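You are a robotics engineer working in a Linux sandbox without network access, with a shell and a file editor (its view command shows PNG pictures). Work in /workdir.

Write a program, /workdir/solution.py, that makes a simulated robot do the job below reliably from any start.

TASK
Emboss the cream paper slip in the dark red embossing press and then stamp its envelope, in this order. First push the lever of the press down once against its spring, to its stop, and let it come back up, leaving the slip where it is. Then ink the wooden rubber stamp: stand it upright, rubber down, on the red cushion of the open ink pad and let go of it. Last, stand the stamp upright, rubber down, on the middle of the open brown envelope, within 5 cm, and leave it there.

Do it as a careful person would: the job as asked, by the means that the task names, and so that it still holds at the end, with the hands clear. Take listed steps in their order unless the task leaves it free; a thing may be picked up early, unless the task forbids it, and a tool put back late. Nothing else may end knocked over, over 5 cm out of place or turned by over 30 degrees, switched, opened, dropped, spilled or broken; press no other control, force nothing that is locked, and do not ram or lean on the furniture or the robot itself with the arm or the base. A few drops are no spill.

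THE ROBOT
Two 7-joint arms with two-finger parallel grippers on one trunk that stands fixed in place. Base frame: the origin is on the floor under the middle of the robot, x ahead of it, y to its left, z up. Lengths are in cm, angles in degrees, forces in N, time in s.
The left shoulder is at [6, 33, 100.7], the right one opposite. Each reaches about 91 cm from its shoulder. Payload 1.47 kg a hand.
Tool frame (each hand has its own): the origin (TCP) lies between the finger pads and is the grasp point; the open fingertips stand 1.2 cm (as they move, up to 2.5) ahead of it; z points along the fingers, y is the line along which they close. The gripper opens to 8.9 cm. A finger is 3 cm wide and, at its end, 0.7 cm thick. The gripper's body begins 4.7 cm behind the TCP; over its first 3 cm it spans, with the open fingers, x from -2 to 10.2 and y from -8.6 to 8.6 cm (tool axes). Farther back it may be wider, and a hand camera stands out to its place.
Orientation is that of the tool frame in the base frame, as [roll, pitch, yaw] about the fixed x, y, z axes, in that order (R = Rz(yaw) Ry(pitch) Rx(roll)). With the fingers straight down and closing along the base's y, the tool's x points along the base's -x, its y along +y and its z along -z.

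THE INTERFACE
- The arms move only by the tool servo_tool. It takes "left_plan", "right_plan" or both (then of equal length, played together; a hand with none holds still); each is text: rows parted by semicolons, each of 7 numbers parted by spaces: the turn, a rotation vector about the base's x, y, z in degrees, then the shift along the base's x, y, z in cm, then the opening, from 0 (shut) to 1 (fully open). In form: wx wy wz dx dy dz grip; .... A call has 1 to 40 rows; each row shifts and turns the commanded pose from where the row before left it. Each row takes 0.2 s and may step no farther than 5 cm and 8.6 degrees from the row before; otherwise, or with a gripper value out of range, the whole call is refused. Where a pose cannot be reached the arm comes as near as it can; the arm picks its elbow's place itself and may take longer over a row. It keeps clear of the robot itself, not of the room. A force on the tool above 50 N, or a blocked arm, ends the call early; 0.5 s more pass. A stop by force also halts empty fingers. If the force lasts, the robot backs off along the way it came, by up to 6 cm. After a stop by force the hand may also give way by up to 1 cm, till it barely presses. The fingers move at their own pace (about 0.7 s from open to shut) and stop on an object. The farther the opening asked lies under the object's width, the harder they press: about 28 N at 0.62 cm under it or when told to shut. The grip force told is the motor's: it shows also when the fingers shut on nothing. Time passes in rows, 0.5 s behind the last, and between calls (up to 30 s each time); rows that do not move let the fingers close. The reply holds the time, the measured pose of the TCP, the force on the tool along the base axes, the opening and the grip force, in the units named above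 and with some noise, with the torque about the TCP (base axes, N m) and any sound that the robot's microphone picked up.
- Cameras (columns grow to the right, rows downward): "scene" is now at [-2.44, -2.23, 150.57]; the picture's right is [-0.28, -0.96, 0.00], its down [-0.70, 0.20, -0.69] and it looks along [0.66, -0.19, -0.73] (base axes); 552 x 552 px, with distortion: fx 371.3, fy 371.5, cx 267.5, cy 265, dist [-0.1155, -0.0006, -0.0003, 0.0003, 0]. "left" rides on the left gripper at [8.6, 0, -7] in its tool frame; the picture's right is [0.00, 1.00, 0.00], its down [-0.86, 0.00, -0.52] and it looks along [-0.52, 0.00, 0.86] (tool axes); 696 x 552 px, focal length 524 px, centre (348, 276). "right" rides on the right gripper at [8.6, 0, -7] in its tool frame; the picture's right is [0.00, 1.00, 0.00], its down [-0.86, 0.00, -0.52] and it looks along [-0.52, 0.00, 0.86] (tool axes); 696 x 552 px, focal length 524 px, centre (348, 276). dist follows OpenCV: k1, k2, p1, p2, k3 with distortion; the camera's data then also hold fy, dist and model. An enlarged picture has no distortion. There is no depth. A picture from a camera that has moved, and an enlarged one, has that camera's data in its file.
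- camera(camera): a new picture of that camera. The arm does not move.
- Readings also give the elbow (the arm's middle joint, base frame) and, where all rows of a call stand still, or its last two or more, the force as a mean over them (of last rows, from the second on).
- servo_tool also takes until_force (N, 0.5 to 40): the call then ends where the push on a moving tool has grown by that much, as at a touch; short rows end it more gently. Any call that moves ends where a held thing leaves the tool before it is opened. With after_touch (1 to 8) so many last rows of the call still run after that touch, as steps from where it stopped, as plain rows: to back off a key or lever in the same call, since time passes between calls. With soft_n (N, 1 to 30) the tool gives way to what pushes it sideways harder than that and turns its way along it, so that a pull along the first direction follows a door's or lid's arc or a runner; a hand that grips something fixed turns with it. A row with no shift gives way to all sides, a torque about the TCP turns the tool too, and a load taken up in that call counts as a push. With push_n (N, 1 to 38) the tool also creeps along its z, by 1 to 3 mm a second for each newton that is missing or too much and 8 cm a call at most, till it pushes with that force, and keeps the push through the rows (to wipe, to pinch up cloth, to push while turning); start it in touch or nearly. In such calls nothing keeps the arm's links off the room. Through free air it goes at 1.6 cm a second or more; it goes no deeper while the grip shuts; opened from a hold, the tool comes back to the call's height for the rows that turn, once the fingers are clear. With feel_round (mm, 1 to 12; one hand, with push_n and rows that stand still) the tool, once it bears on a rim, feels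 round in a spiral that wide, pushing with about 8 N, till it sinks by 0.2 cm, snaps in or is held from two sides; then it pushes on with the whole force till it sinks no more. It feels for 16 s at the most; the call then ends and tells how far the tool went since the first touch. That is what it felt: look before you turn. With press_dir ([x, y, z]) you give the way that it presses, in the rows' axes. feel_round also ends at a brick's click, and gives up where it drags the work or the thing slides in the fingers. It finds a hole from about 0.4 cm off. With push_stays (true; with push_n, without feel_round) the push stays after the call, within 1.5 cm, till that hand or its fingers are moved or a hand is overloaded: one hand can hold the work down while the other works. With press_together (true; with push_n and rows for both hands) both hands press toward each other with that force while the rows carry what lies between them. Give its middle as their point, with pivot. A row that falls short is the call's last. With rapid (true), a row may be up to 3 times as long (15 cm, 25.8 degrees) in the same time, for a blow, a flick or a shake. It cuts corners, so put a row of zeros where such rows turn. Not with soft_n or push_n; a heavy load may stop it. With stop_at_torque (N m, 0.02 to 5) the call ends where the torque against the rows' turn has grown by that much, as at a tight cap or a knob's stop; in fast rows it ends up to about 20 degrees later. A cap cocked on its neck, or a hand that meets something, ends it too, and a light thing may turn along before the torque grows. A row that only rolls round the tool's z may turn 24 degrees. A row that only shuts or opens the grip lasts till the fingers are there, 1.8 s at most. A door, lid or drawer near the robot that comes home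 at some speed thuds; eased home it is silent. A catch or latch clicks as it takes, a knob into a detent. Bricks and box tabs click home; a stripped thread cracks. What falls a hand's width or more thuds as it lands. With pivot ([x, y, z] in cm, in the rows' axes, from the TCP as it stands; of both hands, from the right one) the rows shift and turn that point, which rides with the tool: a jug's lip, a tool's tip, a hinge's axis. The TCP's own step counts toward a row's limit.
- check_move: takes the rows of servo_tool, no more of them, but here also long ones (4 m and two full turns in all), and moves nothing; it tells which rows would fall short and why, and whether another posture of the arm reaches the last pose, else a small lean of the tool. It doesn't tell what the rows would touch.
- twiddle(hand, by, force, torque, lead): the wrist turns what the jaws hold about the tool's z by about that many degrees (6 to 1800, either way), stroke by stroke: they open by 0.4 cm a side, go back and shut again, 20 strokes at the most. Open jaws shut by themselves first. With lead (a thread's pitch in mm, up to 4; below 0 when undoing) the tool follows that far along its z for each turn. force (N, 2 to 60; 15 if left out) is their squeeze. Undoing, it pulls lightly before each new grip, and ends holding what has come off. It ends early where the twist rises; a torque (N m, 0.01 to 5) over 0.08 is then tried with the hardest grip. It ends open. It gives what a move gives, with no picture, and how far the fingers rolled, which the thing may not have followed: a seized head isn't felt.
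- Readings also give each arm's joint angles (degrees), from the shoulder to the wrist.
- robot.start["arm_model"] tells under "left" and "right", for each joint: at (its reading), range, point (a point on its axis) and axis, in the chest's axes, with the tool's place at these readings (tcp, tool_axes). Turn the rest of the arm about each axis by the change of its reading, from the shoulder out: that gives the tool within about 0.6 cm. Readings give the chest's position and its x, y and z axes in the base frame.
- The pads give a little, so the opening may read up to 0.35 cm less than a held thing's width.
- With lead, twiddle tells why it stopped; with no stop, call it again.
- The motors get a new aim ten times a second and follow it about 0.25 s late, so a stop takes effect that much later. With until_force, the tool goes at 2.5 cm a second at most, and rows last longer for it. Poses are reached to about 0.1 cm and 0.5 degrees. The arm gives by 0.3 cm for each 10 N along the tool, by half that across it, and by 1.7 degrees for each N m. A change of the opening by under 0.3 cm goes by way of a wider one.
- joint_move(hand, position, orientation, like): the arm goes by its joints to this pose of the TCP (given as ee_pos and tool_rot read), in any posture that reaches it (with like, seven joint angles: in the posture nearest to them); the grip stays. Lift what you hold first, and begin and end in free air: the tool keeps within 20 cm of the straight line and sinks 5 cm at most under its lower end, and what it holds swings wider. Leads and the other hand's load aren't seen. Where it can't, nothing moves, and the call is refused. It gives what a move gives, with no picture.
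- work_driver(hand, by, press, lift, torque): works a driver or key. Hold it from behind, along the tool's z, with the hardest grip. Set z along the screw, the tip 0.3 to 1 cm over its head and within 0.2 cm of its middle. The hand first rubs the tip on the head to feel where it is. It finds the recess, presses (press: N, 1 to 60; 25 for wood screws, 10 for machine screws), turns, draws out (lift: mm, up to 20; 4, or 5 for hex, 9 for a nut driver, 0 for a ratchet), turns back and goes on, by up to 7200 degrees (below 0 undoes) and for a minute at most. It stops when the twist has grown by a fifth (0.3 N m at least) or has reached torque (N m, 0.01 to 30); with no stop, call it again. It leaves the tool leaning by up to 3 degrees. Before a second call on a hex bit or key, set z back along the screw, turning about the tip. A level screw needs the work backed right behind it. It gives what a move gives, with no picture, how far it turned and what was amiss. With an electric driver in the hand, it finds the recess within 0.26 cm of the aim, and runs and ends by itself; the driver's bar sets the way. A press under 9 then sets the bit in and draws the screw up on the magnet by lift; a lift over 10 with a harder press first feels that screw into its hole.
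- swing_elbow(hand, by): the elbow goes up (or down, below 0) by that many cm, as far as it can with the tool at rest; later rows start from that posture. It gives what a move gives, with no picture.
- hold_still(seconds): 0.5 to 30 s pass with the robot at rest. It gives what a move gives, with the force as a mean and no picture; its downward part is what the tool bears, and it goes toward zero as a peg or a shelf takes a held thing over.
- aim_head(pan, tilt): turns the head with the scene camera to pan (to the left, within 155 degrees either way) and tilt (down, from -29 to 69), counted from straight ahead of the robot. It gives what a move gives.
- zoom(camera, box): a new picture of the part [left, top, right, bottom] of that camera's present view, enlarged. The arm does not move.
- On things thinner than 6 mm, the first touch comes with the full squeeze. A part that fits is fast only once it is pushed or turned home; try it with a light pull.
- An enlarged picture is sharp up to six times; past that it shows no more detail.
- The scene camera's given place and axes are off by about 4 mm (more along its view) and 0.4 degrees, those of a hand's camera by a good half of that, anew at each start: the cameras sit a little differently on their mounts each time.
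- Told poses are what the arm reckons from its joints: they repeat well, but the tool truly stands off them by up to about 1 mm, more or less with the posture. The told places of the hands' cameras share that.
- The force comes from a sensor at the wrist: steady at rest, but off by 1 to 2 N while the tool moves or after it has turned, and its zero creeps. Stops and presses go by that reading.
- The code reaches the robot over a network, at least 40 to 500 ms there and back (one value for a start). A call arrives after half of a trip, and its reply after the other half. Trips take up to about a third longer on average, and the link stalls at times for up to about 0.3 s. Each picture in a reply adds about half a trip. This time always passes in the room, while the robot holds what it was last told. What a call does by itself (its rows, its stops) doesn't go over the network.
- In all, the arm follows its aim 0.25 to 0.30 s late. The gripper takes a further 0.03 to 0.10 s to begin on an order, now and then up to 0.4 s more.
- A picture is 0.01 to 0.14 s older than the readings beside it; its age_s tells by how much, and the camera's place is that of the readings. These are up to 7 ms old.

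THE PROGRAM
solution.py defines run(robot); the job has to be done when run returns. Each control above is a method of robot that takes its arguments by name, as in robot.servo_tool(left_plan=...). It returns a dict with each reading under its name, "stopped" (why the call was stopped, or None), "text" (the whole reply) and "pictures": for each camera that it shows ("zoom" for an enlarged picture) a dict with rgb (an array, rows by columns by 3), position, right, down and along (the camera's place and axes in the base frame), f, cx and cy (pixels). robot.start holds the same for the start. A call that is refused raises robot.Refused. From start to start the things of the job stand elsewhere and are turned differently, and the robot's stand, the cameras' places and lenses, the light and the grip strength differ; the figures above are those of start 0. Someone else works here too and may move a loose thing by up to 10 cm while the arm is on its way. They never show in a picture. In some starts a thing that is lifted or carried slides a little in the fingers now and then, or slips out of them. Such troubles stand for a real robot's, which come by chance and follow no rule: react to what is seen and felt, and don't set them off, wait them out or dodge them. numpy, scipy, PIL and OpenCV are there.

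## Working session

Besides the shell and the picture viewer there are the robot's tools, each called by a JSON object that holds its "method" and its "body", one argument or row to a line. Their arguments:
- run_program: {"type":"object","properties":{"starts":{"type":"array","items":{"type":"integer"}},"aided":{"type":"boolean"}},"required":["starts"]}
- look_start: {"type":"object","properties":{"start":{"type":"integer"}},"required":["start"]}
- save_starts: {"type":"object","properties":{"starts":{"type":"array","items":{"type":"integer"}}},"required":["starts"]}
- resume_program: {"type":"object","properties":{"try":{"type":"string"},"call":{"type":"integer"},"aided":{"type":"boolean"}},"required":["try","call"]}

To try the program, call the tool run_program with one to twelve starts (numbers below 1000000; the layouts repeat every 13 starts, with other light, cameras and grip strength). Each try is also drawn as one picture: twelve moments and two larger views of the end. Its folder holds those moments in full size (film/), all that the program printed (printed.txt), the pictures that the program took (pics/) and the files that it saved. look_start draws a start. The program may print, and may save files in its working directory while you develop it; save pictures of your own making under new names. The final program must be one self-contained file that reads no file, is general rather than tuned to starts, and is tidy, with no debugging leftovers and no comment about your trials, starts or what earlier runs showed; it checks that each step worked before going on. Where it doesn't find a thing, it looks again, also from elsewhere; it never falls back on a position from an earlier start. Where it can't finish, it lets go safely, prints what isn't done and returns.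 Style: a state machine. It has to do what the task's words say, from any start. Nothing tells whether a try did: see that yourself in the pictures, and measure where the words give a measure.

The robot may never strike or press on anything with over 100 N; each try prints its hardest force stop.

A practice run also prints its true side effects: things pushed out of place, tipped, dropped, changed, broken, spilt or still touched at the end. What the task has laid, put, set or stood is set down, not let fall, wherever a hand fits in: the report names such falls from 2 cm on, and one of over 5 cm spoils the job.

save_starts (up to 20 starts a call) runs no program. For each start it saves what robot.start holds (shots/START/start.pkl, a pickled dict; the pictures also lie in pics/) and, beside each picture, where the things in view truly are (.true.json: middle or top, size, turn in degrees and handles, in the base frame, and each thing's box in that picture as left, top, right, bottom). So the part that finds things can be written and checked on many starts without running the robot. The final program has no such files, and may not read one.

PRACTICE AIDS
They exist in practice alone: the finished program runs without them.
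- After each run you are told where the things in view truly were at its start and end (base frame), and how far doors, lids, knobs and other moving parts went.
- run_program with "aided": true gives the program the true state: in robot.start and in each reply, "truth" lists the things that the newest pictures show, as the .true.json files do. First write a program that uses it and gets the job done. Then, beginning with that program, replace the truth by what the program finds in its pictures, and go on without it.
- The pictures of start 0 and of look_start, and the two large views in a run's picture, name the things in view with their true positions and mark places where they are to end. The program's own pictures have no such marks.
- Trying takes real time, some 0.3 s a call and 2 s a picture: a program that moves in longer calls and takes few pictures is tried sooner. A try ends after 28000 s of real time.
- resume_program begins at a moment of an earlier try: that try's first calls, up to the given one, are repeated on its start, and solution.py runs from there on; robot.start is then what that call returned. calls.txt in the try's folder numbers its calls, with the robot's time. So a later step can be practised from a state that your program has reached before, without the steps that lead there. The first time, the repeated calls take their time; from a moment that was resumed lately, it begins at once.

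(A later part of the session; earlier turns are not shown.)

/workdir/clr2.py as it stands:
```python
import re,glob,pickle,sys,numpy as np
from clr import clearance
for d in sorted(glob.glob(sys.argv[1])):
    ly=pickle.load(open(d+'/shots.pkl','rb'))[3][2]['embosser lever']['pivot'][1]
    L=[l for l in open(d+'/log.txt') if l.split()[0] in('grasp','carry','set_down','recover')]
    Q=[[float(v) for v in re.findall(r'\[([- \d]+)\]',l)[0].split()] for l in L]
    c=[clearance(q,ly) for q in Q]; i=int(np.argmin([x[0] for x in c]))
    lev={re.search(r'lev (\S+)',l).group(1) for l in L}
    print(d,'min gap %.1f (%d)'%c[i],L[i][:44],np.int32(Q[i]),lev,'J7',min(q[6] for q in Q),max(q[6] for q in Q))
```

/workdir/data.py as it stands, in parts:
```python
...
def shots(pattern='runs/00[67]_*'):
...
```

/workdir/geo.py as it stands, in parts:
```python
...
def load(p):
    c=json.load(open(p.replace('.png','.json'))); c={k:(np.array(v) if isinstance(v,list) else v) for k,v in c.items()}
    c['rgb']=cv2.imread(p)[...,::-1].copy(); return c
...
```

{"method": "run_program", "body": {
  "starts": [26,27,28,29,30,31,32,33,34,35,36,37],
  "aided": true
}}

```text
start 26: the program ran to its end; ended at 148 s after 92 calls; force stops 0; side effects: none; picture: runs/009_start26/film.png
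truly, at the start (base frame, cm): embosser lever middle [64.9, -10.0, 84.6], turned to -24.0 degrees (shut -24.0, open 1.0); rubber stamp middle [70.8, -34.0, 78.9], turned 14.0 degrees; ink pad middle [84.0, -4.0, 75.6], turned 180.0 degrees; open kraft envelope middle [83.8, -34.0, 75.0], turned 180.0 degrees; lentil doughnut middle [64.0, 6.4, 76.7]; chutney cup middle [66.9, 11.3, 77.1], turned 180.0 degrees; steel bowl middle [66.5, 8.3, 76.6], turned 180.0 degrees; lentil doughnut middle [69.1, 6.6, 76.6]; size double zero fine brush middle [66.8, 2.0, 75.2], turned -173.0 degrees; size seven round brush middle [68.3, 1.3, 75.3], turned 8.0 degrees; magenta pencil middle [74.0, 6.7, 78.0], turned 7.0 degrees; right tape on the garden painting middle [55.2, -29.6, 75.0], turned -91.0 degrees; cream paper scrap middle [64.2, -10.0, 76.2], turned 180.0 degrees; card embosser middle [65.0, -10.0, 77.5], turned -90.0 degrees; garden painting middle [60.7, -29.7, 75.0], turned 180.0 degrees; bottom tape on the garden painting middle [61.7, -21.5, 75.1], turned 178.0 degrees
truly, at the end (base frame, cm): embosser lever middle [64.9, -10.0, 84.6], turned to -24.0 degrees (shut -24.0, open 1.0); rubber stamp middle [81.8, -33.9, 79.0], turned -16.0 degrees; ink pad middle [84.0, -4.0, 75.6], turned -180.0 degrees; open kraft envelope middle [83.9, -34.0, 75.0], turned 180.0 degrees; cream paper scrap middle [64.2, -10.0, 76.2], turned 180.0 degrees; card embosser middle [65.0, -10.0, 77.5], turned -90.0 degrees; magenta pencil middle [74.0, 6.7, 78.0], turned 7.0 degrees; size seven round brush middle [68.3, 1.3, 75.3], turned 8.0 degrees; striped paper straw middle [90.5, -25.5, 85.2], turned -180.0 degrees; size double zero fine brush middle [66.8, 2.0, 75.2], turned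 -173.0 degrees; lentil doughnut middle [69.1, 6.6, 76.6]; lentil doughnut middle [64.0, 6.4, 76.7]; bottom tape on the garden painting middle [61.7, -21.5, 75.1], turned 178.0 degrees; ink pad lid middle [84.0, -11.2, 75.3], turned to 180.0 degrees (shut 0.0, open 180.0); flared glass middle [90.3, -24.1, 82.4], turned 180.0 degrees; steel bowl middle [66.5, 8.3, 76.6], turned 180.0 degrees
truly, parts that move: embosser lever turns from -24 (shut) to 1 (open) degrees: -24 at the start, -24 to -0.2 on the way, -24 at the end; ink pad lid turns from 0 (shut) to 180 (open) degrees: 180 at the start, 180 to 180 on the way, 180 at the end
  table 74.73
The slip is embossed and the lever is back up.
  plan swing 19 -9 lean 36 gaps 11.6 2.4 3.7 err [0.  0.  0.2] glass [-0.3  0. ]
The stamp stands on the ink cushion.
  plan swing 0 0 lean 36 gaps 4.3 3.3 4.4 err [-0.   0.2  0.5] glass [-0.3  0.3]
The stamp stands on the envelope.

start 27: the program ran to its end; ended at 130 s after 92 calls; force stops 0; side effects: none; picture: runs/009_start27/film.png
truly, at the start (base frame, cm): embosser lever middle [64.9, -10.0, 84.6], turned to -24.0 degrees (shut -24.0, open 1.0); rubber stamp middle [77.0, -21.1, 78.9], turned -157.0 degrees; ink pad middle [84.0, -4.0, 75.6], turned 180.0 degrees; open kraft envelope middle [83.8, -34.0, 75.0], turned 180.0 degrees
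truly, at the end (base frame, cm): embosser lever middle [64.9, -10.0, 84.6], turned to -24.0 degrees (shut -24.0, open 1.0); rubber stamp middle [81.7, -33.8, 79.0], turned 163.0 degrees; ink pad middle [84.0, -4.0, 75.6], turned 180.0 degrees; open kraft envelope middle [83.9, -34.0, 75.0], turned 180.0 degrees; cream paper scrap middle [64.2, -10.0, 76.2], turned 180.0 degrees; card embosser middle [65.0, -10.0, 77.5], turned -90.0 degrees; magenta pencil middle [74.0, 6.7, 78.0], turned 7.0 degrees; size seven round brush middle [68.3, 1.3, 75.3], turned 8.0 degrees; striped paper straw middle [90.5, -25.5, 85.2], turned -180.0 degrees; size double zero fine brush middle [66.8, 2.0, 75.2], turned -173.0 degrees; lentil doughnut middle [69.1, 6.6, 76.6]; lentil doughnut middle [64.0, 6.4, 76.7]; bottom tape on the garden painting middle [61.7, -21.5, 75.1], turned 178.0 degrees; ink pad lid middle [84.0, -11.2, 75.3], turned to 180.0 degrees (shut 0.0, open 180.0); flared glass middle [90.3, -24.1, 82.4], turned 180.0 degrees; steel bowl middle [66.5, 8.3, 76.6], turned 180.0 degrees
truly, parts that move: embosser lever turns from -24 (shut) to 1 (open) degrees: -24 at the start, -24 to -0.3 on the way, -24 at the end; ink pad lid turns from 0 (shut) to 180 (open) degrees: 180 at the start, 180 to 180 on the way, 180 at the end
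  table 74.64
The slip is embossed and the lever is back up.
  plan swing 14 -15 lean 36 gaps 4.2 2.9 3.8 err [-0.   0.   0.1] glass [-0.3  0. ]
The stamp stands on the ink cushion.
  plan swing 0 0 lean 36 gaps 4.3 3.7 4.4 err [-0.1  0.1  0.3] glass [-0.  0.]
The stamp stands on the envelope.

start 28: the program ran to its end; ended at 139 s after 92 calls; force stops 0; side effects: none; picture: runs/009_start28/film.png
truly, at the start (base frame, cm): embosser lever middle [64.9, -15.0, 84.6], turned to -24.0 degrees (shut -24.0, open 1.0); rubber stamp middle [70.3, -40.2, 78.9], turned -101.0 degrees; ink pad middle [84.0, -9.0, 75.6], turned 180.0 degrees; open kraft envelope middle [83.8, -39.0, 75.0], turned 180.0 degrees; lentil doughnut middle [64.0, 1.4, 76.7]; chutney cup middle [66.9, 6.3, 77.1], turned 180.0 degrees; steel bowl middle [66.5, 3.3, 76.6], turned 180.0 degrees; size double zero fine brush middle [66.7, -3.0, 75.2], turned -173.0 degrees; lentil doughnut middle [69.1, 1.6, 76.6]; cream paper scrap middle [64.2, -15.0, 76.2], turned 180.0 degrees; size seven round brush middle [68.3, -3.7, 75.3], turned 8.0 degrees; card embosser middle [65.0, -15.0, 77.5], turned -90.0 degrees; magenta pencil middle [74.0, 1.7, 78.0], turned 7.0 degrees; right tape on the garden painting middle [55.2, -34.6, 75.0], turned -91.0 degrees; bottom tape on the garden painting middle [61.7, -26.5, 75.1], turned 178.0 degrees; garden painting middle [60.7, -34.7, 75.0], turned 180.0 degrees
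truly, at the end (base frame, cm): embosser lever middle [64.9, -15.0, 84.6], turned to -24.0 degrees (shut -24.0, open 1.0); rubber stamp middle [81.7, -38.6, 79.0], turned -49.0 degrees; ink pad middle [84.0, -9.1, 75.6], turned 180.0 degrees; open kraft envelope middle [83.9, -39.1, 75.0], turned 180.0 degrees; magenta pencil middle [74.0, 1.7, 78.0], turned 7.0 degrees; cream paper scrap middle [64.2, -15.0, 76.2], turned 180.0 degrees; card embosser middle [65.0, -15.0, 77.5], turned -90.0 degrees; size seven round brush middle [68.3, -3.7, 75.3], turned 8.0 degrees; lentil doughnut middle [69.1, 1.6, 76.6]; lentil doughnut middle [64.0, 1.4, 76.7]; size double zero fine brush middle [66.7, -3.0, 75.2], turned -173.0 degrees; steel bowl middle [66.5, 3.3, 76.6], turned 180.0 degrees; chutney cup middle [66.9, 6.3, 77.1], turned 180.0 degrees; top tape on the unfinished painting middle [82.1, -2.3, 75.1], turned 180.0 degrees; ink pad lid middle [84.0, -16.4, 75.3], turned to 180.0 degrees (shut 0.0, open 180.0); striped paper straw middle [90.5, -30.5, 85.2], turned -180.0 degrees
truly, parts that move: embosser lever turns from -24 (shut) to 1 (open) degrees: -24 at the start, -24 to -0.2 on the way, -24 at the end; ink pad lid turns from 0 (shut) to 180 (open) degrees: 180 at the start, 180 to 180 on the way, 180 at the end
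  table 74.80
The slip is embossed and the lever is back up.
  plan swing -34 20 lean 36 gaps 9.7 4.0 4.8 err [ 0.1 -0.2  0.1] glass [ 1.2 -0.4]
The stamp stands on the ink cushion.
  plan swing 0 0 lean 36 gaps 3.9 3.2 5.0 err [ 0.2 -0.1  0.2] glass [ 1.2 -0.4]
The stamp stands on the envelope.

start 29: the program ran to its end; ended at 129 s after 93 calls; force stops 0; side effects: none; picture: runs/009_start29/film.png
truly, at the start (base frame, cm): embosser lever middle [64.9, -10.0, 84.6], turned to -24.0 degrees (shut -24.0, open 1.0); rubber stamp middle [72.0, -27.1, 78.9], turned 85.0 degrees; ink pad middle [84.0, -4.0, 75.6], turned 180.0 degrees; open kraft envelope middle [83.8, -34.0, 75.0], turned 180.0 degrees; right tape on the garden painting middle [55.2, -29.6, 75.0], turned -91.0 degrees; right tape on the yellow painting middle [55.4, -44.6, 75.0], turned -90.0 degrees; top tape on the garden painting middle [59.0, -37.8, 75.1], turned 179.0 degrees; garden painting middle [60.7, -29.7, 75.0], turned 180.0 degrees; yellow painting middle [60.8, -44.2, 75.0], turned 180.0 degrees; bottom tape on the garden painting middle [61.7, -21.5, 75.1], turned 178.0 degrees; top tape on the yellow painting middle [60.7, -48.9, 75.1], turned -179.0 degrees; left tape on the garden painting middle [66.2, -30.3, 75.0], turned -90.0 degrees; size six round brush middle [62.3, -49.5, 75.4], turned -177.0 degrees; left tape on the yellow painting middle [66.2, -44.5, 75.0], turned -90.0 degrees
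truly, at the end (base frame, cm): embosser lever middle [64.9, -10.0, 84.6], turned to -24.0 degrees (shut -24.0, open 1.0); rubber stamp middle [81.8, -33.8, 79.0], turned 134.0 degrees; ink pad middle [84.1, -4.1, 75.6], turned 180.0 degrees; open kraft envelope middle [83.9, -34.0, 75.0], turned 180.0 degrees; cream paper scrap middle [64.2, -10.0, 76.2], turned 180.0 degrees; card embosser middle [65.0, -10.0, 77.5], turned -90.0 degrees; magenta pencil middle [74.0, 6.7, 78.0], turned 7.0 degrees; size seven round brush middle [68.3, 1.3, 75.3], turned 8.0 degrees; striped paper straw middle [90.5, -25.5, 85.2], turned -180.0 degrees; size double zero fine brush middle [66.8, 2.0, 75.2], turned -173.0 degrees; lentil doughnut middle [69.1, 6.6, 76.6]; lentil doughnut middle [64.0, 6.4, 76.7]; bottom tape on the garden painting middle [61.7, -21.5, 75.1], turned 178.0 degrees; ink pad lid middle [84.0, -11.4, 75.3], turned to 180.0 degrees (shut 0.0, open 180.0); steel bowl middle [66.5, 8.3, 76.6], turned 180.0 degrees; flared glass middle [90.3, -24.1, 82.4], turned 180.0 degrees
truly, parts that move: embosser lever turns from -24 (shut) to 1 (open) degrees: -24 at the start, -24 to -0.2 on the way, -24 at the end; ink pad lid turns from 0 (shut) to 180 (open) degrees: 180 at the start, 180 to 180 on the way, 180 at the end
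  table 74.64
The slip is embossed and the lever is back up.
  plan swing -34 20 lean 34 gaps 7.2 2.8 6.1 err [-0.  -0.2  0.2] glass [-0.3  0. ]
The stamp stands on the ink cushion.
  plan swing 0 0 lean 36 gaps 4.3 3.2 4.4 err [ 0.2 -0.2  0.2] glass [-0.3  0. ]
The stamp stands on the envelope.

start 30: the program ran to its end; ended at 129 s after 92 calls; force stops 0; side effects: none; picture: runs/009_start30/film.png
truly, at the start (base frame, cm): embosser lever middle [64.9, -10.0, 84.6], turned to -24.0 degrees (shut -24.0, open 1.0); rubber stamp middle [70.6, -30.8, 78.9], turned 52.0 degrees; ink pad middle [84.0, -4.0, 75.6], turned -180.0 degrees; open kraft envelope middle [83.9, -34.0, 75.0], turned 180.0 degrees; right tape on the garden painting middle [55.3, -29.6, 75.0], turned -90.0 degrees; right tape on the yellow painting middle [55.4, -44.5, 75.0], turned -90.0 degrees; top tape on the garden painting middle [59.1, -37.8, 75.1], turned 179.0 degrees; garden painting middle [60.7, -29.7, 75.0], turned 180.0 degrees; yellow painting middle [60.8, -44.2, 75.0], turned 180.0 degrees; lentil doughnut middle [64.0, 6.4, 76.7]; top tape on the yellow painting middle [60.7, -48.9, 75.1], turned -179.0 degrees; bottom tape on the garden painting middle [61.7, -21.5, 75.1], turned 178.0 degrees; size six round brush middle [62.3, -49.5, 75.4], turned -177.0 degrees; steel bowl middle [66.5, 8.3, 76.6], turned 180.0 degrees; chutney cup middle [66.9, 11.4, 77.1], turned 180.0 degrees; left tape on the garden painting middle [66.2, -30.3, 75.0], turned -90.0 degrees
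truly, at the end (base frame, cm): embosser lever middle [64.9, -10.0, 84.6], turned to -24.0 degrees (shut -24.0, open 1.0); rubber stamp middle [81.9, -33.9, 79.0], turned -10.0 degrees; ink pad middle [84.0, -4.0, 75.6], turned 180.0 degrees; open kraft envelope middle [83.9, -34.0, 75.0], turned 180.0 degrees; cream paper scrap middle [64.2, -10.0, 76.2], turned 180.0 degrees; card embosser middle [65.0, -10.0, 77.5], turned -90.0 degrees; magenta pencil middle [74.0, 6.7, 78.0], turned 7.0 degrees; size seven round brush middle [68.3, 1.3, 75.3], turned 8.0 degrees; striped paper straw middle [90.5, -25.5, 85.2], turned -180.0 degrees; size double zero fine brush middle [66.8, 2.0, 75.2], turned -173.0 degrees; lentil doughnut middle [69.1, 6.6, 76.6]; lentil doughnut middle [64.0, 6.4, 76.7]; bottom tape on the garden painting middle [61.7, -21.5, 75.1], turned 178.0 degrees; ink pad lid middle [84.0, -11.2, 75.3], turned to 180.0 degrees (shut 0.0, open 180.0); flared glass middle [90.3, -24.0, 82.4], turned 180.0 degrees; steel bowl middle [66.5, 8.3, 76.6], turned 180.0 degrees
truly, parts that move: embosser lever turns from -24 (shut) to 1 (open) degrees: -24 at the start, -24 to -0.2 on the way, -24 at the end; ink pad lid turns from 0 (shut) to 180 (open) degrees: 180 at the start, 180 to 180 on the way, 180 at the end
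  table 74.66
The slip is embossed and the lever is back up.
  plan swing 40 -20 lean 34 gaps 11.8 3.7 4.8 err [ 0.1 -0.   0.2] glass [ 1.2 -0.1]
The stamp stands on the ink cushion.
  plan swing 0 0 lean 36 gaps 4.4 3.2 4.9 err [ 0.  -0.   0.5] glass [ 1.2 -0.1]
The stamp stands on the envelope.

start 31: the program ran to its end; ended at 145 s after 92 calls; force stops 0; side effects: none; picture: runs/009_start31/film.png
truly, at the start (base frame, cm): embosser lever middle [64.9, -15.0, 84.6], turned to -24.0 degrees (shut -24.0, open 1.0); rubber stamp middle [71.8, -39.1, 78.9], turned 78.0 degrees; ink pad middle [84.0, -9.0, 75.6], turned 180.0 degrees; open kraft envelope middle [83.8, -39.0, 75.0], turned 180.0 degrees
truly, at the end (base frame, cm): embosser lever middle [64.9, -15.0, 84.6], turned to -24.0 degrees (shut -24.0, open 1.0); rubber stamp middle [81.8, -39.0, 79.0], turned 134.0 degrees; ink pad middle [84.0, -9.1, 75.6], turned 180.0 degrees; open kraft envelope middle [83.9, -39.0, 75.0], turned 180.0 degrees; magenta pencil middle [74.0, 1.7, 78.0], turned 7.0 degrees; cream paper scrap middle [64.2, -15.0, 76.2], turned 180.0 degrees; card embosser middle [65.0, -15.0, 77.5], turned -90.0 degrees; size seven round brush middle [68.3, -3.7, 75.3], turned 8.0 degrees; lentil doughnut middle [69.1, 1.6, 76.6]; lentil doughnut middle [64.0, 1.4, 76.7]; size double zero fine brush middle [66.7, -3.0, 75.2], turned -173.0 degrees; steel bowl middle [66.5, 3.3, 76.6], turned 180.0 degrees; chutney cup middle [66.9, 6.3, 77.1], turned 180.0 degrees; top tape on the unfinished painting middle [82.1, -2.3, 75.1], turned 180.0 degrees; ink pad lid middle [84.0, -16.3, 75.3], turned to 180.0 degrees (shut 0.0, open 180.0); striped paper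 straw middle [90.5, -30.5, 85.2], turned -180.0 degrees
truly, parts that move: embosser lever turns from -24 (shut) to 1 (open) degrees: -24 at the start, -24 to -0.2 on the way, -24 at the end; ink pad lid turns from 0 (shut) to 180 (open) degrees: 180 at the start, 180 to 180 on the way, 180 at the end
  table 74.54
The slip is embossed and the lever is back up.
  plan swing -34 20 lean 36 gaps 8.8 2.8 4.8 err [-0.1 -0.1  0.2] glass [ 0.9 -0.4]
The stamp stands on the ink cushion.
  plan swing 0 0 lean 36 gaps 4.1 3.0 4.8 err [-0.   0.   0.2] glass [ 0.9 -0.4]
The stamp stands on the envelope.

start 32: the program ran to its end; ended at 138 s after 92 calls; force stops 0; side effects: none; picture: runs/009_start32/film.png
truly, at the start (base frame, cm): embosser lever middle [64.9, -10.0, 84.6], turned to -24.0 degrees (shut -24.0, open 1.0); rubber stamp middle [81.2, -18.6, 78.9], turned -100.0 degrees; ink pad middle [84.0, -4.0, 75.6], turned 180.0 degrees; open kraft envelope middle [83.8, -34.0, 75.0], turned 180.0 degrees; right tape on the garden painting middle [55.2, -29.6, 75.0], turned -91.0 degrees; lentil doughnut middle [64.0, 6.4, 76.7]; chutney cup middle [66.9, 11.3, 77.1], turned 180.0 degrees; steel bowl middle [66.5, 8.3, 76.6], turned 180.0 degrees; garden painting middle [60.7, -29.7, 75.0], turned 180.0 degrees; right tape on the yellow painting middle [55.4, -44.6, 75.0], turned -90.0 degrees
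truly, at the end (base frame, cm): embosser lever middle [64.9, -10.0, 84.6], turned to -24.0 degrees (shut -24.0, open 1.0); rubber stamp middle [81.6, -33.9, 79.0], turned -156.0 degrees; ink pad middle [84.0, -4.0, 75.6], turned -180.0 degrees; open kraft envelope middle [83.9, -34.0, 75.0], turned 180.0 degrees; cream paper scrap middle [64.2, -10.0, 76.2], turned 180.0 degrees; card embosser middle [65.0, -10.0, 77.5], turned -90.0 degrees; magenta pencil middle [74.0, 6.7, 78.0], turned 7.0 degrees; size seven round brush middle [68.3, 1.3, 75.3], turned 8.0 degrees; striped paper straw middle [90.5, -25.5, 85.2], turned -180.0 degrees; size double zero fine brush middle [66.8, 2.0, 75.2], turned -173.0 degrees; lentil doughnut middle [69.1, 6.6, 76.6]; lentil doughnut middle [64.0, 6.4, 76.7]; bottom tape on the garden painting middle [61.7, -21.5, 75.1], turned 178.0 degrees; ink pad lid middle [84.0, -11.3, 75.3], turned to 180.0 degrees (shut 0.0, open 180.0); flared glass middle [90.3, -24.1, 82.4], turned 180.0 degrees; steel bowl middle [66.5, 8.3, 76.6], turned 180.0 degrees
truly, parts that move: embosser lever turns from -24 (shut) to 1 (open) degrees: -24 at the start, -24 to -0.2 on the way, -24 at the end; ink pad lid turns from 0 (shut) to 180 (open) degrees: 180 at the start, 180 to 180 on the way, 180 at the end
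  table 74.64
The slip is embossed and the lever is back up.
  plan swing 25 -20 lean 38 gaps 2.3 3.9 3.4 err [-0.1 -0.   0.3] glass [-0.3  0. ]
The stamp stands on the ink cushion.
  plan swing 0 0 lean 36 gaps 4.3 3.5 4.3 err [-0.   0.   0.3] glass [-0.3  0. ]
The stamp stands on the envelope.

start 33: the program ran to its end; ended at 182 s after 121 calls; force stops 0; side effects: none; picture: runs/009_start33/film.png
truly, at the start (base frame, cm): embosser lever middle [64.9, -10.0, 84.6], turned to -24.0 degrees (shut -24.0, open 1.0); rubber stamp middle [75.9, -23.4, 78.9], turned -178.0 degrees; ink pad middle [84.0, -4.0, 75.6], turned 180.0 degrees; open kraft envelope middle [83.8, -34.0, 75.0], turned 180.0 degrees; lentil doughnut middle [64.0, 6.4, 76.7]; right tape on the garden painting middle [55.2, -29.6, 75.0], turned -91.0 degrees; chutney cup middle [66.9, 11.3, 77.1], turned 180.0 degrees; steel bowl middle [66.5, 8.3, 76.6], turned 180.0 degrees; garden painting middle [60.7, -29.7, 75.0], turned 180.0 degrees; size double zero fine brush middle [66.8, 2.0, 75.2], turned -173.0 degrees; lentil doughnut middle [69.1, 6.6, 76.6]; bottom tape on the garden painting middle [61.7, -21.5, 75.1], turned 178.0 degrees; top tape on the garden painting middle [59.0, -37.8, 75.1], turned 179.0 degrees; size seven round brush middle [68.3, 1.3, 75.3], turned 8.0 degrees; cream paper scrap middle [64.2, -10.0, 76.2], turned 180.0 degrees; right tape on the yellow painting middle [55.4, -44.6, 75.0], turned -90.0 degrees
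truly, at the end (base frame, cm): embosser lever middle [64.9, -10.0, 84.6], turned to -24.0 degrees (shut -24.0, open 1.0); rubber stamp middle [81.7, -33.6, 79.0], turned 159.0 degrees; ink pad middle [84.5, -2.5, 75.6], turned 175.0 degrees; open kraft envelope middle [83.8, -34.0, 75.0], turned 180.0 degrees; cream paper scrap middle [64.2, -10.0, 76.2], turned 180.0 degrees; card embosser middle [65.0, -10.0, 77.5], turned -90.0 degrees; magenta pencil middle [74.0, 6.7, 78.0], turned 7.0 degrees; size seven round brush middle [68.3, 1.3, 75.3], turned 8.0 degrees; striped paper straw middle [90.5, -25.5, 85.2], turned -180.0 degrees; size double zero fine brush middle [66.8, 2.0, 75.2], turned -173.0 degrees; lentil doughnut middle [69.1, 6.6, 76.6]; lentil doughnut middle [64.0, 6.4, 76.7]; bottom tape on the garden painting middle [61.7, -21.5, 75.1], turned 178.0 degrees; ink pad lid middle [83.9, -9.7, 75.3], turned to 180.0 degrees (shut 0.0, open 180.0); flared glass middle [90.3, -24.1, 82.4], turned 180.0 degrees; steel bowl middle [66.5, 8.3, 76.6], turned 180.0 degrees
truly, parts that move: embosser lever turns from -24 (shut) to 1 (open) degrees: -24 at the start, -24 to -0.2 on the way, -24 at the end; ink pad lid turns from 0 (shut) to 180 (open) degrees: 180 at the start, 180 to 180 on the way, 180 at the end
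  table 74.65
The slip is embossed and the lever is back up.
  plan swing 5 -5 lean 36 gaps 5.4 4.2 3.6 err [-0.  -0.1  0.2] glass [0.9 0. ]
  plan swing 0 -5 lean 36 gaps 4.4 5.3 3.8 err [0.1 0.  0.4] glass [0.9 0. ]
The stamp stands on the ink cushion.
  plan swing 0 0 lean 36 gaps 4.4 2.9 5.0 err [ 0.  -0.   0.4] glass [0.9 0. ]
The stamp stands on the envelope.

start 34: the program ran to its end; ended at 150 s after 92 calls; force stops 0; side effects: none; picture: runs/009_start34/film.png
truly, at the start (base frame, cm): embosser lever middle [64.9, -15.0, 84.6], turned to -24.0 degrees (shut -24.0, open 1.0); rubber stamp middle [81.0, -24.9, 78.9], turned 103.0 degrees; ink pad middle [84.0, -9.0, 75.6], turned 180.0 degrees; open kraft envelope middle [83.8, -39.0, 75.0], turned 180.0 degrees; right tape on the garden painting middle [55.2, -34.6, 75.0], turned -91.0 degrees; garden painting middle [60.7, -34.7, 75.0], turned 180.0 degrees; bottom tape on the garden painting middle [61.7, -26.5, 75.1], turned 178.0 degrees; top tape on the garden painting middle [59.0, -42.8, 75.1], turned 179.0 degrees; right tape on the yellow painting middle [55.4, -49.6, 75.0], turned -90.0 degrees; left tape on the garden painting middle [66.2, -35.3, 75.0], turned -90.0 degrees; yellow painting middle [60.8, -49.2, 75.0], turned 180.0 degrees; cream paper scrap middle [64.2, -15.0, 76.2], turned 180.0 degrees; card embosser middle [65.0, -15.0, 77.5], turned -90.0 degrees; top tape on the yellow painting middle [60.6, -53.9, 75.1], turned -179.0 degrees; left tape on the yellow painting middle [66.2, -49.5, 75.0], turned -90.0 degrees; size six round brush middle [62.3, -54.5, 75.4], turned -177.0 degrees
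truly, at the end (base frame, cm): embosser lever middle [64.9, -15.0, 84.6], turned to -24.0 degrees (shut -24.0, open 1.0); rubber stamp middle [81.8, -39.1, 79.0], turned 122.0 degrees; ink pad middle [84.1, -9.1, 75.6], turned 180.0 degrees; open kraft envelope middle [83.8, -39.0, 75.0], turned 180.0 degrees; magenta pencil middle [74.0, 1.7, 78.0], turned 7.0 degrees; cream paper scrap middle [64.2, -15.0, 76.2], turned 180.0 degrees; card embosser middle [65.0, -15.0, 77.5], turned -90.0 degrees; size seven round brush middle [68.3, -3.7, 75.3], turned 8.0 degrees; lentil doughnut middle [69.1, 1.6, 76.6]; lentil doughnut middle [64.0, 1.4, 76.7]; size double zero fine brush middle [66.7, -3.0, 75.2], turned -173.0 degrees; steel bowl middle [66.5, 3.3, 76.6], turned 180.0 degrees; chutney cup middle [66.9, 6.3, 77.1], turned 180.0 degrees; top tape on the unfinished painting middle [82.1, -2.3, 75.1], turned 180.0 degrees; ink pad lid middle [84.1, -16.3, 75.3], turned to 180.0 degrees (shut 0.0, open 180.0); striped paper straw middle [90.5, -30.5, 85.2], turned -180.0 degrees
truly, parts that move: embosser lever turns from -24 (shut) to 1 (open) degrees: -24 at the start, -24 to -0.2 on the way, -24 at the end; ink pad lid turns from 0 (shut) to 180 (open) degrees: 180 at the start, 180 to 180 on the way, 180 at the end
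  table 74.56
The slip is embossed and the lever is back up.
  plan swing -10 20 lean 40 gaps 1.8 3.9 3.6 err [-0.1 -0.1  0.1] glass [ 0.6 -0.4]
The stamp stands on the ink cushion.
  plan swing 0 0 lean 36 gaps 4.1 4.2 4.7 err [ 0.  -0.1  0.2] glass [ 0.6 -0.4]
The stamp stands on the envelope.

start 35: the program ran to its end; ended at 132 s after 92 calls; force stops 0; side effects: none; picture: runs/009_start35/film.png
truly, at the start (base frame, cm): embosser lever middle [64.9, -5.0, 84.6], turned to -24.0 degrees (shut -24.0, open 1.0); rubber stamp middle [77.7, -16.0, 78.9], turned 101.0 degrees; ink pad middle [84.0, 1.0, 75.6], turned -180.0 degrees; open kraft envelope middle [83.9, -29.0, 75.0], turned 180.0 degrees
truly, at the end (base frame, cm): embosser lever middle [64.9, -5.0, 84.6], turned to -24.0 degrees (shut -24.0, open 1.0); rubber stamp middle [81.7, -28.8, 79.0], turned 140.0 degrees; ink pad middle [84.1, 1.0, 75.6], turned 180.0 degrees; open kraft envelope middle [83.9, -29.0, 75.0], turned 180.0 degrees; cream paper scrap middle [64.2, -5.0, 76.2], turned 180.0 degrees; card embosser middle [65.0, -5.0, 77.5], turned -90.0 degrees; striped paper straw middle [90.5, -20.5, 85.2], turned -180.0 degrees; bottom tape on the garden painting middle [61.7, -16.5, 75.1], turned 178.0 degrees; flared glass middle [90.3, -19.0, 82.4], turned 180.0 degrees; size seven round brush middle [68.3, 6.3, 75.3], turned 8.0 degrees; ink pad lid middle [84.1, -6.3, 75.3], turned to 180.0 degrees (shut 0.0, open 180.0); left tape on the garden painting middle [66.2, -25.3, 75.0], turned -90.0 degrees; magenta pencil middle [74.0, 11.7, 78.0], turned 7.0 degrees; size double zero fine brush middle [66.8, 7.0, 75.2], turned -173.0 degrees; garden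 painting middle [60.7, -24.7, 75.0], turned 180.0 degrees; lentil doughnut middle [69.1, 11.6, 76.6]
truly, parts that move: embosser lever turns from -24 (shut) to 1 (open) degrees: -24 at the start, -24 to -0.3 on the way, -24 at the end; ink pad lid turns from 0 (shut) to 180 (open) degrees: 180 at the start, 180 to 180 on the way, 180 at the end
  table 74.72
The slip is embossed and the lever is back up.
  plan swing -30 20 lean 42 gaps 2.7 2.9 4.8 err [-0.2 -0.1  0.4] glass [-0.3 -0.3]
The stamp stands on the ink cushion.
  plan swing 0 0 lean 38 gaps 3.7 3.7 4.2 err [-0.1 -0.   0.2] glass [-0.6 -0. ]
The stamp stands on the envelope.

start 36: the program ran to its end; ended at 128 s after 92 calls; force stops 0; side effects: none; picture: runs/009_start36/film.png
truly, at the start (base frame, cm): embosser lever middle [64.9, -10.0, 84.6], turned to -24.0 degrees (shut -24.0, open 1.0); rubber stamp middle [79.2, -21.5, 78.9], turned 116.0 degrees; ink pad middle [84.0, -4.0, 75.6], turned 180.0 degrees; open kraft envelope middle [83.8, -34.0, 75.0], turned 180.0 degrees; lentil doughnut middle [64.0, 6.4, 76.7]; steel bowl middle [66.5, 8.3, 76.6], turned 180.0 degrees; chutney cup middle [66.9, 11.3, 77.1], turned 180.0 degrees; cream paper scrap middle [64.2, -10.0, 76.2], turned 180.0 degrees; size double zero fine brush middle [66.8, 2.0, 75.2], turned -173.0 degrees; lentil doughnut middle [69.1, 6.6, 76.6]; size seven round brush middle [68.3, 1.3, 75.3], turned 8.0 degrees; card embosser middle [65.0, -10.0, 77.5], turned -90.0 degrees
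truly, at the end (base frame, cm): embosser lever middle [64.9, -10.0, 84.6], turned to -24.0 degrees (shut -24.0, open 1.0); rubber stamp middle [81.7, -33.8, 79.0], turned 153.0 degrees; ink pad middle [84.0, -4.1, 75.6], turned 180.0 degrees; open kraft envelope middle [83.9, -34.0, 75.0], turned 180.0 degrees; cream paper scrap middle [64.2, -10.0, 76.2], turned 180.0 degrees; card embosser middle [65.0, -10.0, 77.5], turned -90.0 degrees; magenta pencil middle [74.0, 6.7, 78.0], turned 7.0 degrees; size seven round brush middle [68.3, 1.3, 75.3], turned 8.0 degrees; striped paper straw middle [90.5, -25.5, 85.2], turned -180.0 degrees; size double zero fine brush middle [66.8, 2.0, 75.2], turned -173.0 degrees; lentil doughnut middle [69.1, 6.6, 76.6]; lentil doughnut middle [64.0, 6.4, 76.7]; bottom tape on the garden painting middle [61.7, -21.5, 75.1], turned 178.0 degrees; ink pad lid middle [84.0, -11.3, 75.3], turned to 180.0 degrees (shut 0.0, open 180.0); steel bowl middle [66.5, 8.3, 76.6], turned 180.0 degrees; flared glass middle [90.3, -24.1, 82.4], turned 180.0 degrees
truly, parts that move: embosser lever turns from -24 (shut) to 1 (open) degrees: -24 at the start, -24 to -0.2 on the way, -24 at the end; ink pad lid turns from 0 (shut) to 180 (open) degrees: 180 at the start, 180 to 180 on the way, 180 at the end
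  table 74.62
The slip is embossed and the lever is back up.
  plan swing -25 19 lean 38 gaps 2.4 4.6 4.9 err [-0. -0.  0.] glass [0.9 0. ]
The stamp stands on the ink cushion.
  plan swing 0 0 lean 36 gaps 4.3 3.2 4.8 err [-0.   0.   0.3] glass [0.9 0. ]
The stamp stands on the envelope.

start 37: the program ran to its end; ended at 133 s after 93 calls; force stops 0; side effects: none; picture: runs/009_start37/film.png
truly, at the start (base frame, cm): embosser lever middle [64.9, -10.0, 84.6], turned to -24.0 degrees (shut -24.0, open 1.0); rubber stamp middle [78.8, -21.7, 78.9], turned -88.0 degrees; ink pad middle [84.0, -4.0, 75.6], turned 180.0 degrees; open kraft envelope middle [83.8, -34.0, 75.0], turned 180.0 degrees; right tape on the garden painting middle [55.2, -29.6, 75.0], turned -91.0 degrees; garden painting middle [60.7, -29.7, 75.0], turned 180.0 degrees; bottom tape on the garden painting middle [61.7, -21.5, 75.1], turned 178.0 degrees; top tape on the garden painting middle [59.0, -37.8, 75.1], turned 179.0 degrees; right tape on the yellow painting middle [55.4, -44.6, 75.0], turned -90.0 degrees; left tape on the garden painting middle [66.2, -30.3, 75.0], turned -90.0 degrees; yellow painting middle [60.8, -44.2, 75.0], turned 180.0 degrees; cream paper scrap middle [64.2, -10.0, 76.2], turned 180.0 degrees; card embosser middle [65.0, -10.0, 77.5], turned -90.0 degrees
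truly, at the end (base frame, cm): embosser lever middle [64.9, -10.0, 84.6], turned to -24.0 degrees (shut -24.0, open 1.0); rubber stamp middle [82.0, -33.7, 79.0], turned -43.0 degrees; ink pad middle [84.1, -4.1, 75.6], turned 180.0 degrees; open kraft envelope middle [83.9, -34.0, 75.0], turned 180.0 degrees; cream paper scrap middle [64.2, -10.0, 76.2], turned 180.0 degrees; card embosser middle [65.0, -10.0, 77.5], turned -90.0 degrees; magenta pencil middle [74.0, 6.7, 78.0], turned 7.0 degrees; size seven round brush middle [68.3, 1.3, 75.3], turned 8.0 degrees; striped paper straw middle [90.5, -25.5, 85.2], turned -180.0 degrees; size double zero fine brush middle [66.8, 2.0, 75.2], turned -173.0 degrees; lentil doughnut middle [69.1, 6.6, 76.6]; lentil doughnut middle [64.0, 6.4, 76.7]; bottom tape on the garden painting middle [61.7, -21.5, 75.1], turned 178.0 degrees; ink pad lid middle [84.0, -11.3, 75.3], turned to 180.0 degrees (shut 0.0, open 180.0); flared glass middle [90.3, -24.1, 82.4], turned 180.0 degrees; steel bowl middle [66.5, 8.3, 76.6], turned 180.0 degrees
truly, parts that move: embosser lever turns from -24 (shut) to 1 (open) degrees: -24 at the start, -24 to -0.2 on the way, -24 at the end; ink pad lid turns from 0 (shut) to 180 (open) degrees: 180 at the start, 180 to 180 on the way, 180 at the end
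  table 74.80
The slip is embossed and the lever is back up.
  plan swing -34 19 lean 34 gaps 2.5 3.2 6.0 err [0.  0.  0.2] glass [0.9 0. ]
The stamp stands on the ink cushion.
  plan swing 0 0 lean 34 gaps 4.4 4.1 4.6 err [ 0.3  0.4 -0.3] glass [0.9 0. ]
The stamp stands on the envelope.
```

```bash
cd /workdir && grep -v '^survey\|^#' runs/009_start33/log.txt | sed -n 10,45p | cut -c1-210; python3 clr2.py 'runs/009_*'; python3 - <<'EOF'
import pickle
for s in pickle.load(open('runs/009_start33/shots.pkl','rb')): print(s[0],s[2]['ink pad']['centre'],s[2]['ink pad']['yaw'],s[2]['rubber stamp']['centre'],s[2]['rubber stamp']['tilt'],end=' | ')
EOF
ls runs/009_start33/pics | grep png | tr '\n' ' '
```

```text
check_press 39.9 [61.24, -10.77, 100.38] [-1.2, -0.3, 0.2] 8.88 [75.9, -23.4, 81.1] -178.0 0 lev -24.0 [ 16   4   7 118 -15  28  23] []
grasp 57.8 [70.22, -24.72, 91.57] [-2.0, -0.3, 0.3] 8.88 [75.9, -23.4, 81.1] -178.0 0 lev -24.0 [ 11  20  -3 116  22   9 -24] []
grasp 58.7 [70.2, -24.71, 91.6] [-1.9, -0.4, 0.2] 8.88 [75.9, -23.4, 81.1] -178.0 0 lev -24.0 [ 11  20  -3 116  22   9 -24] []
grasp 60.7 [73.32, -23.97, 85.88] [-1.2, -0.2, 0.6] 6.07 [75.9, -23.4, 81.1] -178.0 0 lev -24.0 [  8  31   1 109  24   4 -26] []
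grasp 61.7 [73.33, -23.97, 85.75] [-1.5, -0.8, 0.1] 6.07 [75.9, -23.4, 81.1] -178.0 0 lev -24.0 [  8  31   1 109  24   4 -26] []
grasp 65.3 [75.85, -23.41, 81.06] [0.1, 0.0, 0.1] 6.07 [75.9, -23.4, 81.1] -178.0 0 lev -24.0 [  7  41   3 101  23   2 -27] []
grasp 66.3 [75.82, -23.42, 81.06] [0.0, 0.1, 0.2] 6.07 [75.9, -23.4, 81.1] -178.0 0 lev -24.0 [  7  41   3 101  23   2 -27] []
grasp 68.7 [75.82, -23.42, 81.06] [-0.1, -0.2, 0.2] 3.07 [75.9, -23.4, 81.1] -178.0 0 lev -24.0 [  7  41   3 101  23   2 -27] []
carry 69.9 [75.81, -23.34, 83.42] [-0.5, 0.0, -0.8] 3.07 [75.9, -23.3, 82.2] -176.0 2 lev -24.0 [  9  38   1 102  23   4 -25] []
carry 72.7 [84.07, -3.9, 83.5] [-0.3, 0.3, 1.4] 3.07 [84.1, -3.9, 82.3] -174.0 1 lev -24.0 [ 28  66 -14  52  14  27   0] []
carry 73.7 [84.07, -3.93, 83.5] [0.0, 0.1, 1.6] 3.07 [84.1, -3.9, 82.3] -174.0 1 lev -24.0 [ 28  66 -14  52  14  27   0] []
set_down 75.4 [84.17, -3.91, 83.49] [0.5, 0.1, 1.7] 3.07 [84.2, -3.9, 82.3] -174.0 0 lev -24.0 [ 28  66 -14  52  14  27   0] [('stopped in row 3 (right hand)', "the force on the tool changed by as much as was a
set_down 76.9 [84.17, -3.91, 83.49] [0.1, 0.0, 0.2] 6.05 [84.2, -3.9, 82.2] -174.0 0 lev -24.0 [ 28  66 -14  52  14  27   1] []
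set_down 78.5 [81.51, -4.59, 88.13] [0.5, -0.1, -0.2] 6.05 [84.2, -3.9, 82.2] -174.0 0 lev -24.0 [ 31  54 -15  67  14  25   0] []
set_down 80.3 [75.62, -6.27, 99.4] [-0.1, 0.1, 0.8] 6.05 [84.2, -3.9, 82.2] -174.0 0 lev -24.0 [ 36  33 -19  84  10  28   1] []
grasp 100.9 [78.77, -5.93, 92.83] [0.3, 0.2, -0.4] 8.83 [84.2, -3.9, 82.2] -174.0 0 lev -24.0 [22 42 -2 78  3 24 -2] []
grasp 101.9 [78.77, -5.93, 92.85] [0.1, 0.1, 0.4] 8.83 [84.2, -3.9, 82.2] -174.0 0 lev -24.0 [22 42 -2 78  3 24 -2] []
grasp 104.0 [81.68, -4.83, 86.93] [0.0, 0.1, -0.2] 6.05 [84.2, -3.9, 82.2] -174.0 0 lev -24.0 [22 54 -2 67  3 23 -2] []
grasp 105.0 [81.68, -4.83, 86.98] [-0.1, 0.2, 0.0] 6.05 [84.2, -3.9, 82.2] -174.0 0 lev -24.0 [22 54 -2 67  3 23 -2] []
grasp 108.6 [84.12, -3.88, 82.3] [0.1, 0.0, 0.1] 6.05 [84.2, -3.9, 82.2] -174.0 0 lev -24.0 [22 67 -2 52  3 25 -1] []
grasp 109.6 [84.1, -3.87, 82.3] [0.1, 0.1, 0.1] 6.05 [84.2, -3.9, 82.2] -174.0 0 lev -24.0 [22 66 -2 52  3 25 -1] []
grasp 111.7 [84.1, -3.87, 82.31] [0.0, 0.1, 0.3] 3.05 [84.2, -3.9, 82.3] -174.0 0 lev -24.0 [22 66 -2 52  3 25 -1] []
carry 112.8 [84.15, -3.91, 83.38] [0.1, -0.1, -0.2] 3.05 [84.3, -3.9, 83.3] -174.0 0 lev -24.0 [22 66 -2 52  3 26 -1] []
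carry 114.2 [84.54, -2.5, 83.39] [0.0, 0.1, -0.5] 3.05 [84.7, -2.5, 83.3] -178.0 0 lev -24.0 [24 69 -6 45  2 30  6] []
carry 115.3 [84.54, -2.5, 83.39] [-0.2, 0.0, -0.5] 3.05 [84.7, -2.5, 83.3] -178.0 0 lev -24.0 [24 69 -6 45  2 30  6] []
set_down 118.0 [84.58, -2.52, 82.3] [0.2, 0.5, 0.2] 3.05 [84.7, -2.5, 82.2] -178.0 0 lev -24.0 [24 71 -6 45  2 29  6] [('stopped in row 7 (right hand)', "the force on the tool changed by as much as was asked; t
set_down 119.2 [84.58, -2.52, 82.29] [-0.1, 0.1, 0.2] 6.0 [84.7, -2.5, 82.2] -178.0 0 lev -24.0 [24 71 -6 45  2 29  6] []
set_down 120.8 [81.98, -3.23, 87.04] [0.3, 0.1, 0.0] 6.0 [84.7, -2.5, 82.2] -178.0 0 lev -24.0 [26 57 -6 63  2 25  6] []
set_down 122.5 [76.06, -5.0, 98.12] [0.1, -0.3, 0.7] 6.0 [84.7, -2.5, 82.2] -178.0 0 lev -24.0 [28 34 -8 83  0 28  7] []
grasp 143.0 [79.31, -4.6, 92.84] [0.2, 0.4, -0.3] 8.88 [84.7, -2.5, 82.2] -178.0 0 lev -24.0 [24 44 -3 74  5 25 -3] []
grasp 144.0 [79.31, -4.61, 92.91] [0.0, 0.0, 0.0] 8.88 [84.7, -2.5, 82.2] -178.0 0 lev -24.0 [24 44 -3 75  5 25 -3] []
grasp 146.7 [82.18, -3.44, 87.19] [0.2, 0.4, 0.3] 6.07 [84.7, -2.5, 82.2] -178.0 0 lev -24.0 [23 57 -3 62  4 25 -2] []
grasp 148.5 [82.23, -3.58, 87.02] [0.2, 0.3, 0.5] 6.07 [84.7, -2.5, 82.2] -178.0 0 lev -24.0 [23 57 -3 63  5 25 -2] []
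grasp 152.2 [84.75, -2.54, 82.38] [-0.4, -0.7, 0.0] 6.07 [84.7, -2.5, 82.2] -178.0 0 lev -24.0 [22 71 -3 44  4 29 -2] []
grasp 153.2 [84.74, -2.54, 82.35] [0.2, -0.2, -0.2] 6.07 [84.7, -2.5, 82.2] -178.0 0 lev -24.0 [22 71 -3 44  4 29 -2] []
grasp 155.6 [84.75, -2.54, 82.37] [0.3, -0.2, -0.2] 3.05 [84.7, -2.6, 82.3] -178.0 0 lev -24.0 [22 71 -3 44  4 29 -2] []
runs/009_start26 min gap 4.4 (1) set_down 82.7 [84.17, -3.64, 82.2] [0.6, 0.2 [ 37  73 -34  48  36  31  -1] {'-24.0'} J7 -85.0 -1.0
runs/009_start27 min gap 4.5 (1) set_down 70.7 [84.14, -3.88, 82.03] [-0.4, 0 [ 36  72 -30  48  25  30  11] {'-24.0'} J7 -53.0 11.0
runs/009_start28 min gap 4.9 (1) grasp 112.2 [84.46, -9.05, 82.22] [0.2, 0.1, [19 62 -3 61  5 21 -3] {'-24.0'} J7 -14.0 84.0
runs/009_start29 min gap 4.8 (0) grasp 104.2 [84.31, -4.31, 82.1] [-0.3, 0.1, [21 67 -2 52  3 25 -2] {'-24.0'} J7 -18.0 77.0
runs/009_start30 min gap 4.8 (0) grasp 103.1 [84.29, -3.97, 82.48] [-0.1, 0.0 [21 67 -2 52  3 26 -1] {'-24.0'} J7 -93.0 17.0
runs/009_start31 min gap 4.4 (1) grasp 114.6 [84.25, -9.21, 82.09] [0.1, -0.2 [19 62 -4 62  6 20 -3] {'-24.0'} J7 -14.0 81.0
runs/009_start32 min gap 4.3 (1) set_down 74.0 [84.05, -3.95, 82.33] [0.0, 0. [ 40  73 -38  50  29  29  16] {'-24.0'} J7 -65.0 16.0
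runs/009_start33 min gap 4.7 (0) set_down 118.0 [84.58, -2.52, 82.3] [0.2, 0. [24 71 -6 45  2 29  6] {'-24.0'} J7 -27.0 7.0
runs/009_start34 min gap 1.2 (0) grasp 74.0 [80.97, -24.93, 80.9] [-0.1, -0.4 [ 15  50 -11  89 -13   2  27] {'-24.0'} J7 -22.0 28.0
runs/009_start35 min gap 3.1 (0) grasp 104.8 [83.71, 1.35, 82.08] [-0.1, 0.1, [25 73 -2 43  3 27 -1] {'-24.0'} J7 -19.0 79.0
runs/009_start36 min gap 4.2 (0) grasp 63.0 [79.24, -21.53, 80.93] [0.2, 0.1, [ 22  49 -16  88 -31  14  59] {'-24.0'} J7 -18.0 60.0
runs/009_start37 min gap 3.7 (0) grasp 62.7 [78.7, -21.66, 81.08] [-0.1, 0.3, [ 23  49 -15  83 -26  25  63] {'-24.0'} J7 -21.0 64.0
survey [84.0, -4.0, 75.6] 180.0 [75.9, -23.4, 78.9] 0 | survey [84.0, -4.0, 75.6] 180.0 [75.9, -23.4, 78.9] 0 | survey [84.0, -4.0, 75.6] 180.0 [75.9, -23.4, 78.9] 0 | find_lever [84.0, -4.0, 75.6] 180.0 [75.9, -23.4, 78.9] 0 | check_press [84.0, -4.0, 75.6] 180.0 [75.9, -23.4, 78.9] 0 | survey [84.0, -4.0, 75.6] 180.0 [75.9, -23.4, 78.9] 0 | survey [84.0, -4.0, 75.6] 180.0 [75.9, -23.4, 78.9] 0 | survey [84.0, -4.0, 75.6] 180.0 [75.9, -23.4, 78.9] 0 | grasp [84.0, -4.0, 75.6] 180.0 [75.9, -23.4, 78.9] 0 | grasp [84.0, -4.0, 75.6] 180.0 [75.9, -23.4, 78.9] 0 | grasp [84.0, -4.0, 75.6] 180.0 [75.9, -23.4, 78.9] 0 | carry [84.4, -2.5, 75.6] 175.0 [84.1, -3.9, 80.1] 1 | survey [84.5, -2.5, 75.6] 175.0 [84.2, -3.9, 80.0] 0 | survey [84.5, -2.5, 75.6] 175.0 [84.2, -3.9, 80.0] 0 | survey [84.5, -2.5, 75.6] 175.0 [84.2, -3.9, 80.0] 0 | grasp [84.5, -2.5, 75.6] 175.0 [84.2, -3.9, 80.0] 0 | grasp [84.5, -2.5, 75.6] 175.0 [84.2, -3.9, 80.0] 0 | grasp [84.5, -2.5, 75.6] 175.0 [84.2, -3.9, 80.0] 0 | carry [84.4, -2.5, 75.6] 175.0 [84.7, -2.5, 81.1] 0 | survey [84.5, -2.5, 75.6] 175.0 [84.7, -2.5, 80.0] 0 | survey [84.5, -2.5, 75.6] 175.0 [84.7, -2.5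, 80.0] 0 | survey [84.5, -2.5, 75.6] 175.0 [84.7, -2.5, 80.0] 0 | grasp [84.5, -2.5, 75.6] 175.0 [84.7, -2.5, 80.0] 0 | grasp [84.5, -2.5, 75.6] 175.0 [84.7, -2.5, 80.0] 0 | grasp [84.5, -2.5, 75.6] 175.0 [84.7, -2.5, 80.0] 0 | carry [84.5, -2.5, 75.6] 175.0 [81.6, -33.8, 81.2] 3 | survey [84.5, -2.5, 75.6] 175.0 [81.7, -33.6, 79.0] 0 | survey [84.5, -2.5, 75.6] 175.0 [81.7, -33.6, 79.0] 0 | survey [84.5, -2.5, 75.6] 175.0 [81.7, -33.6, 79.0] 0 | 000_left.png 000_right.png 000_scene.png 007_right.png 010_right.png 014_right.png 018_right.png 028_right.png 034_right.png 038_right.png 041_right.png 045_right.png 048_right.png 052_right.png 058_right.png 069_right.png 073_right.png 076_right.png 080_right.png 083_right.png 087_right.png 093_right.png 103_right.png 107_right.png 110_right.png 114_right.png 117_right.png 121_right.png 127_right.png 137_right.png 140_right.png 144_right.png 
```

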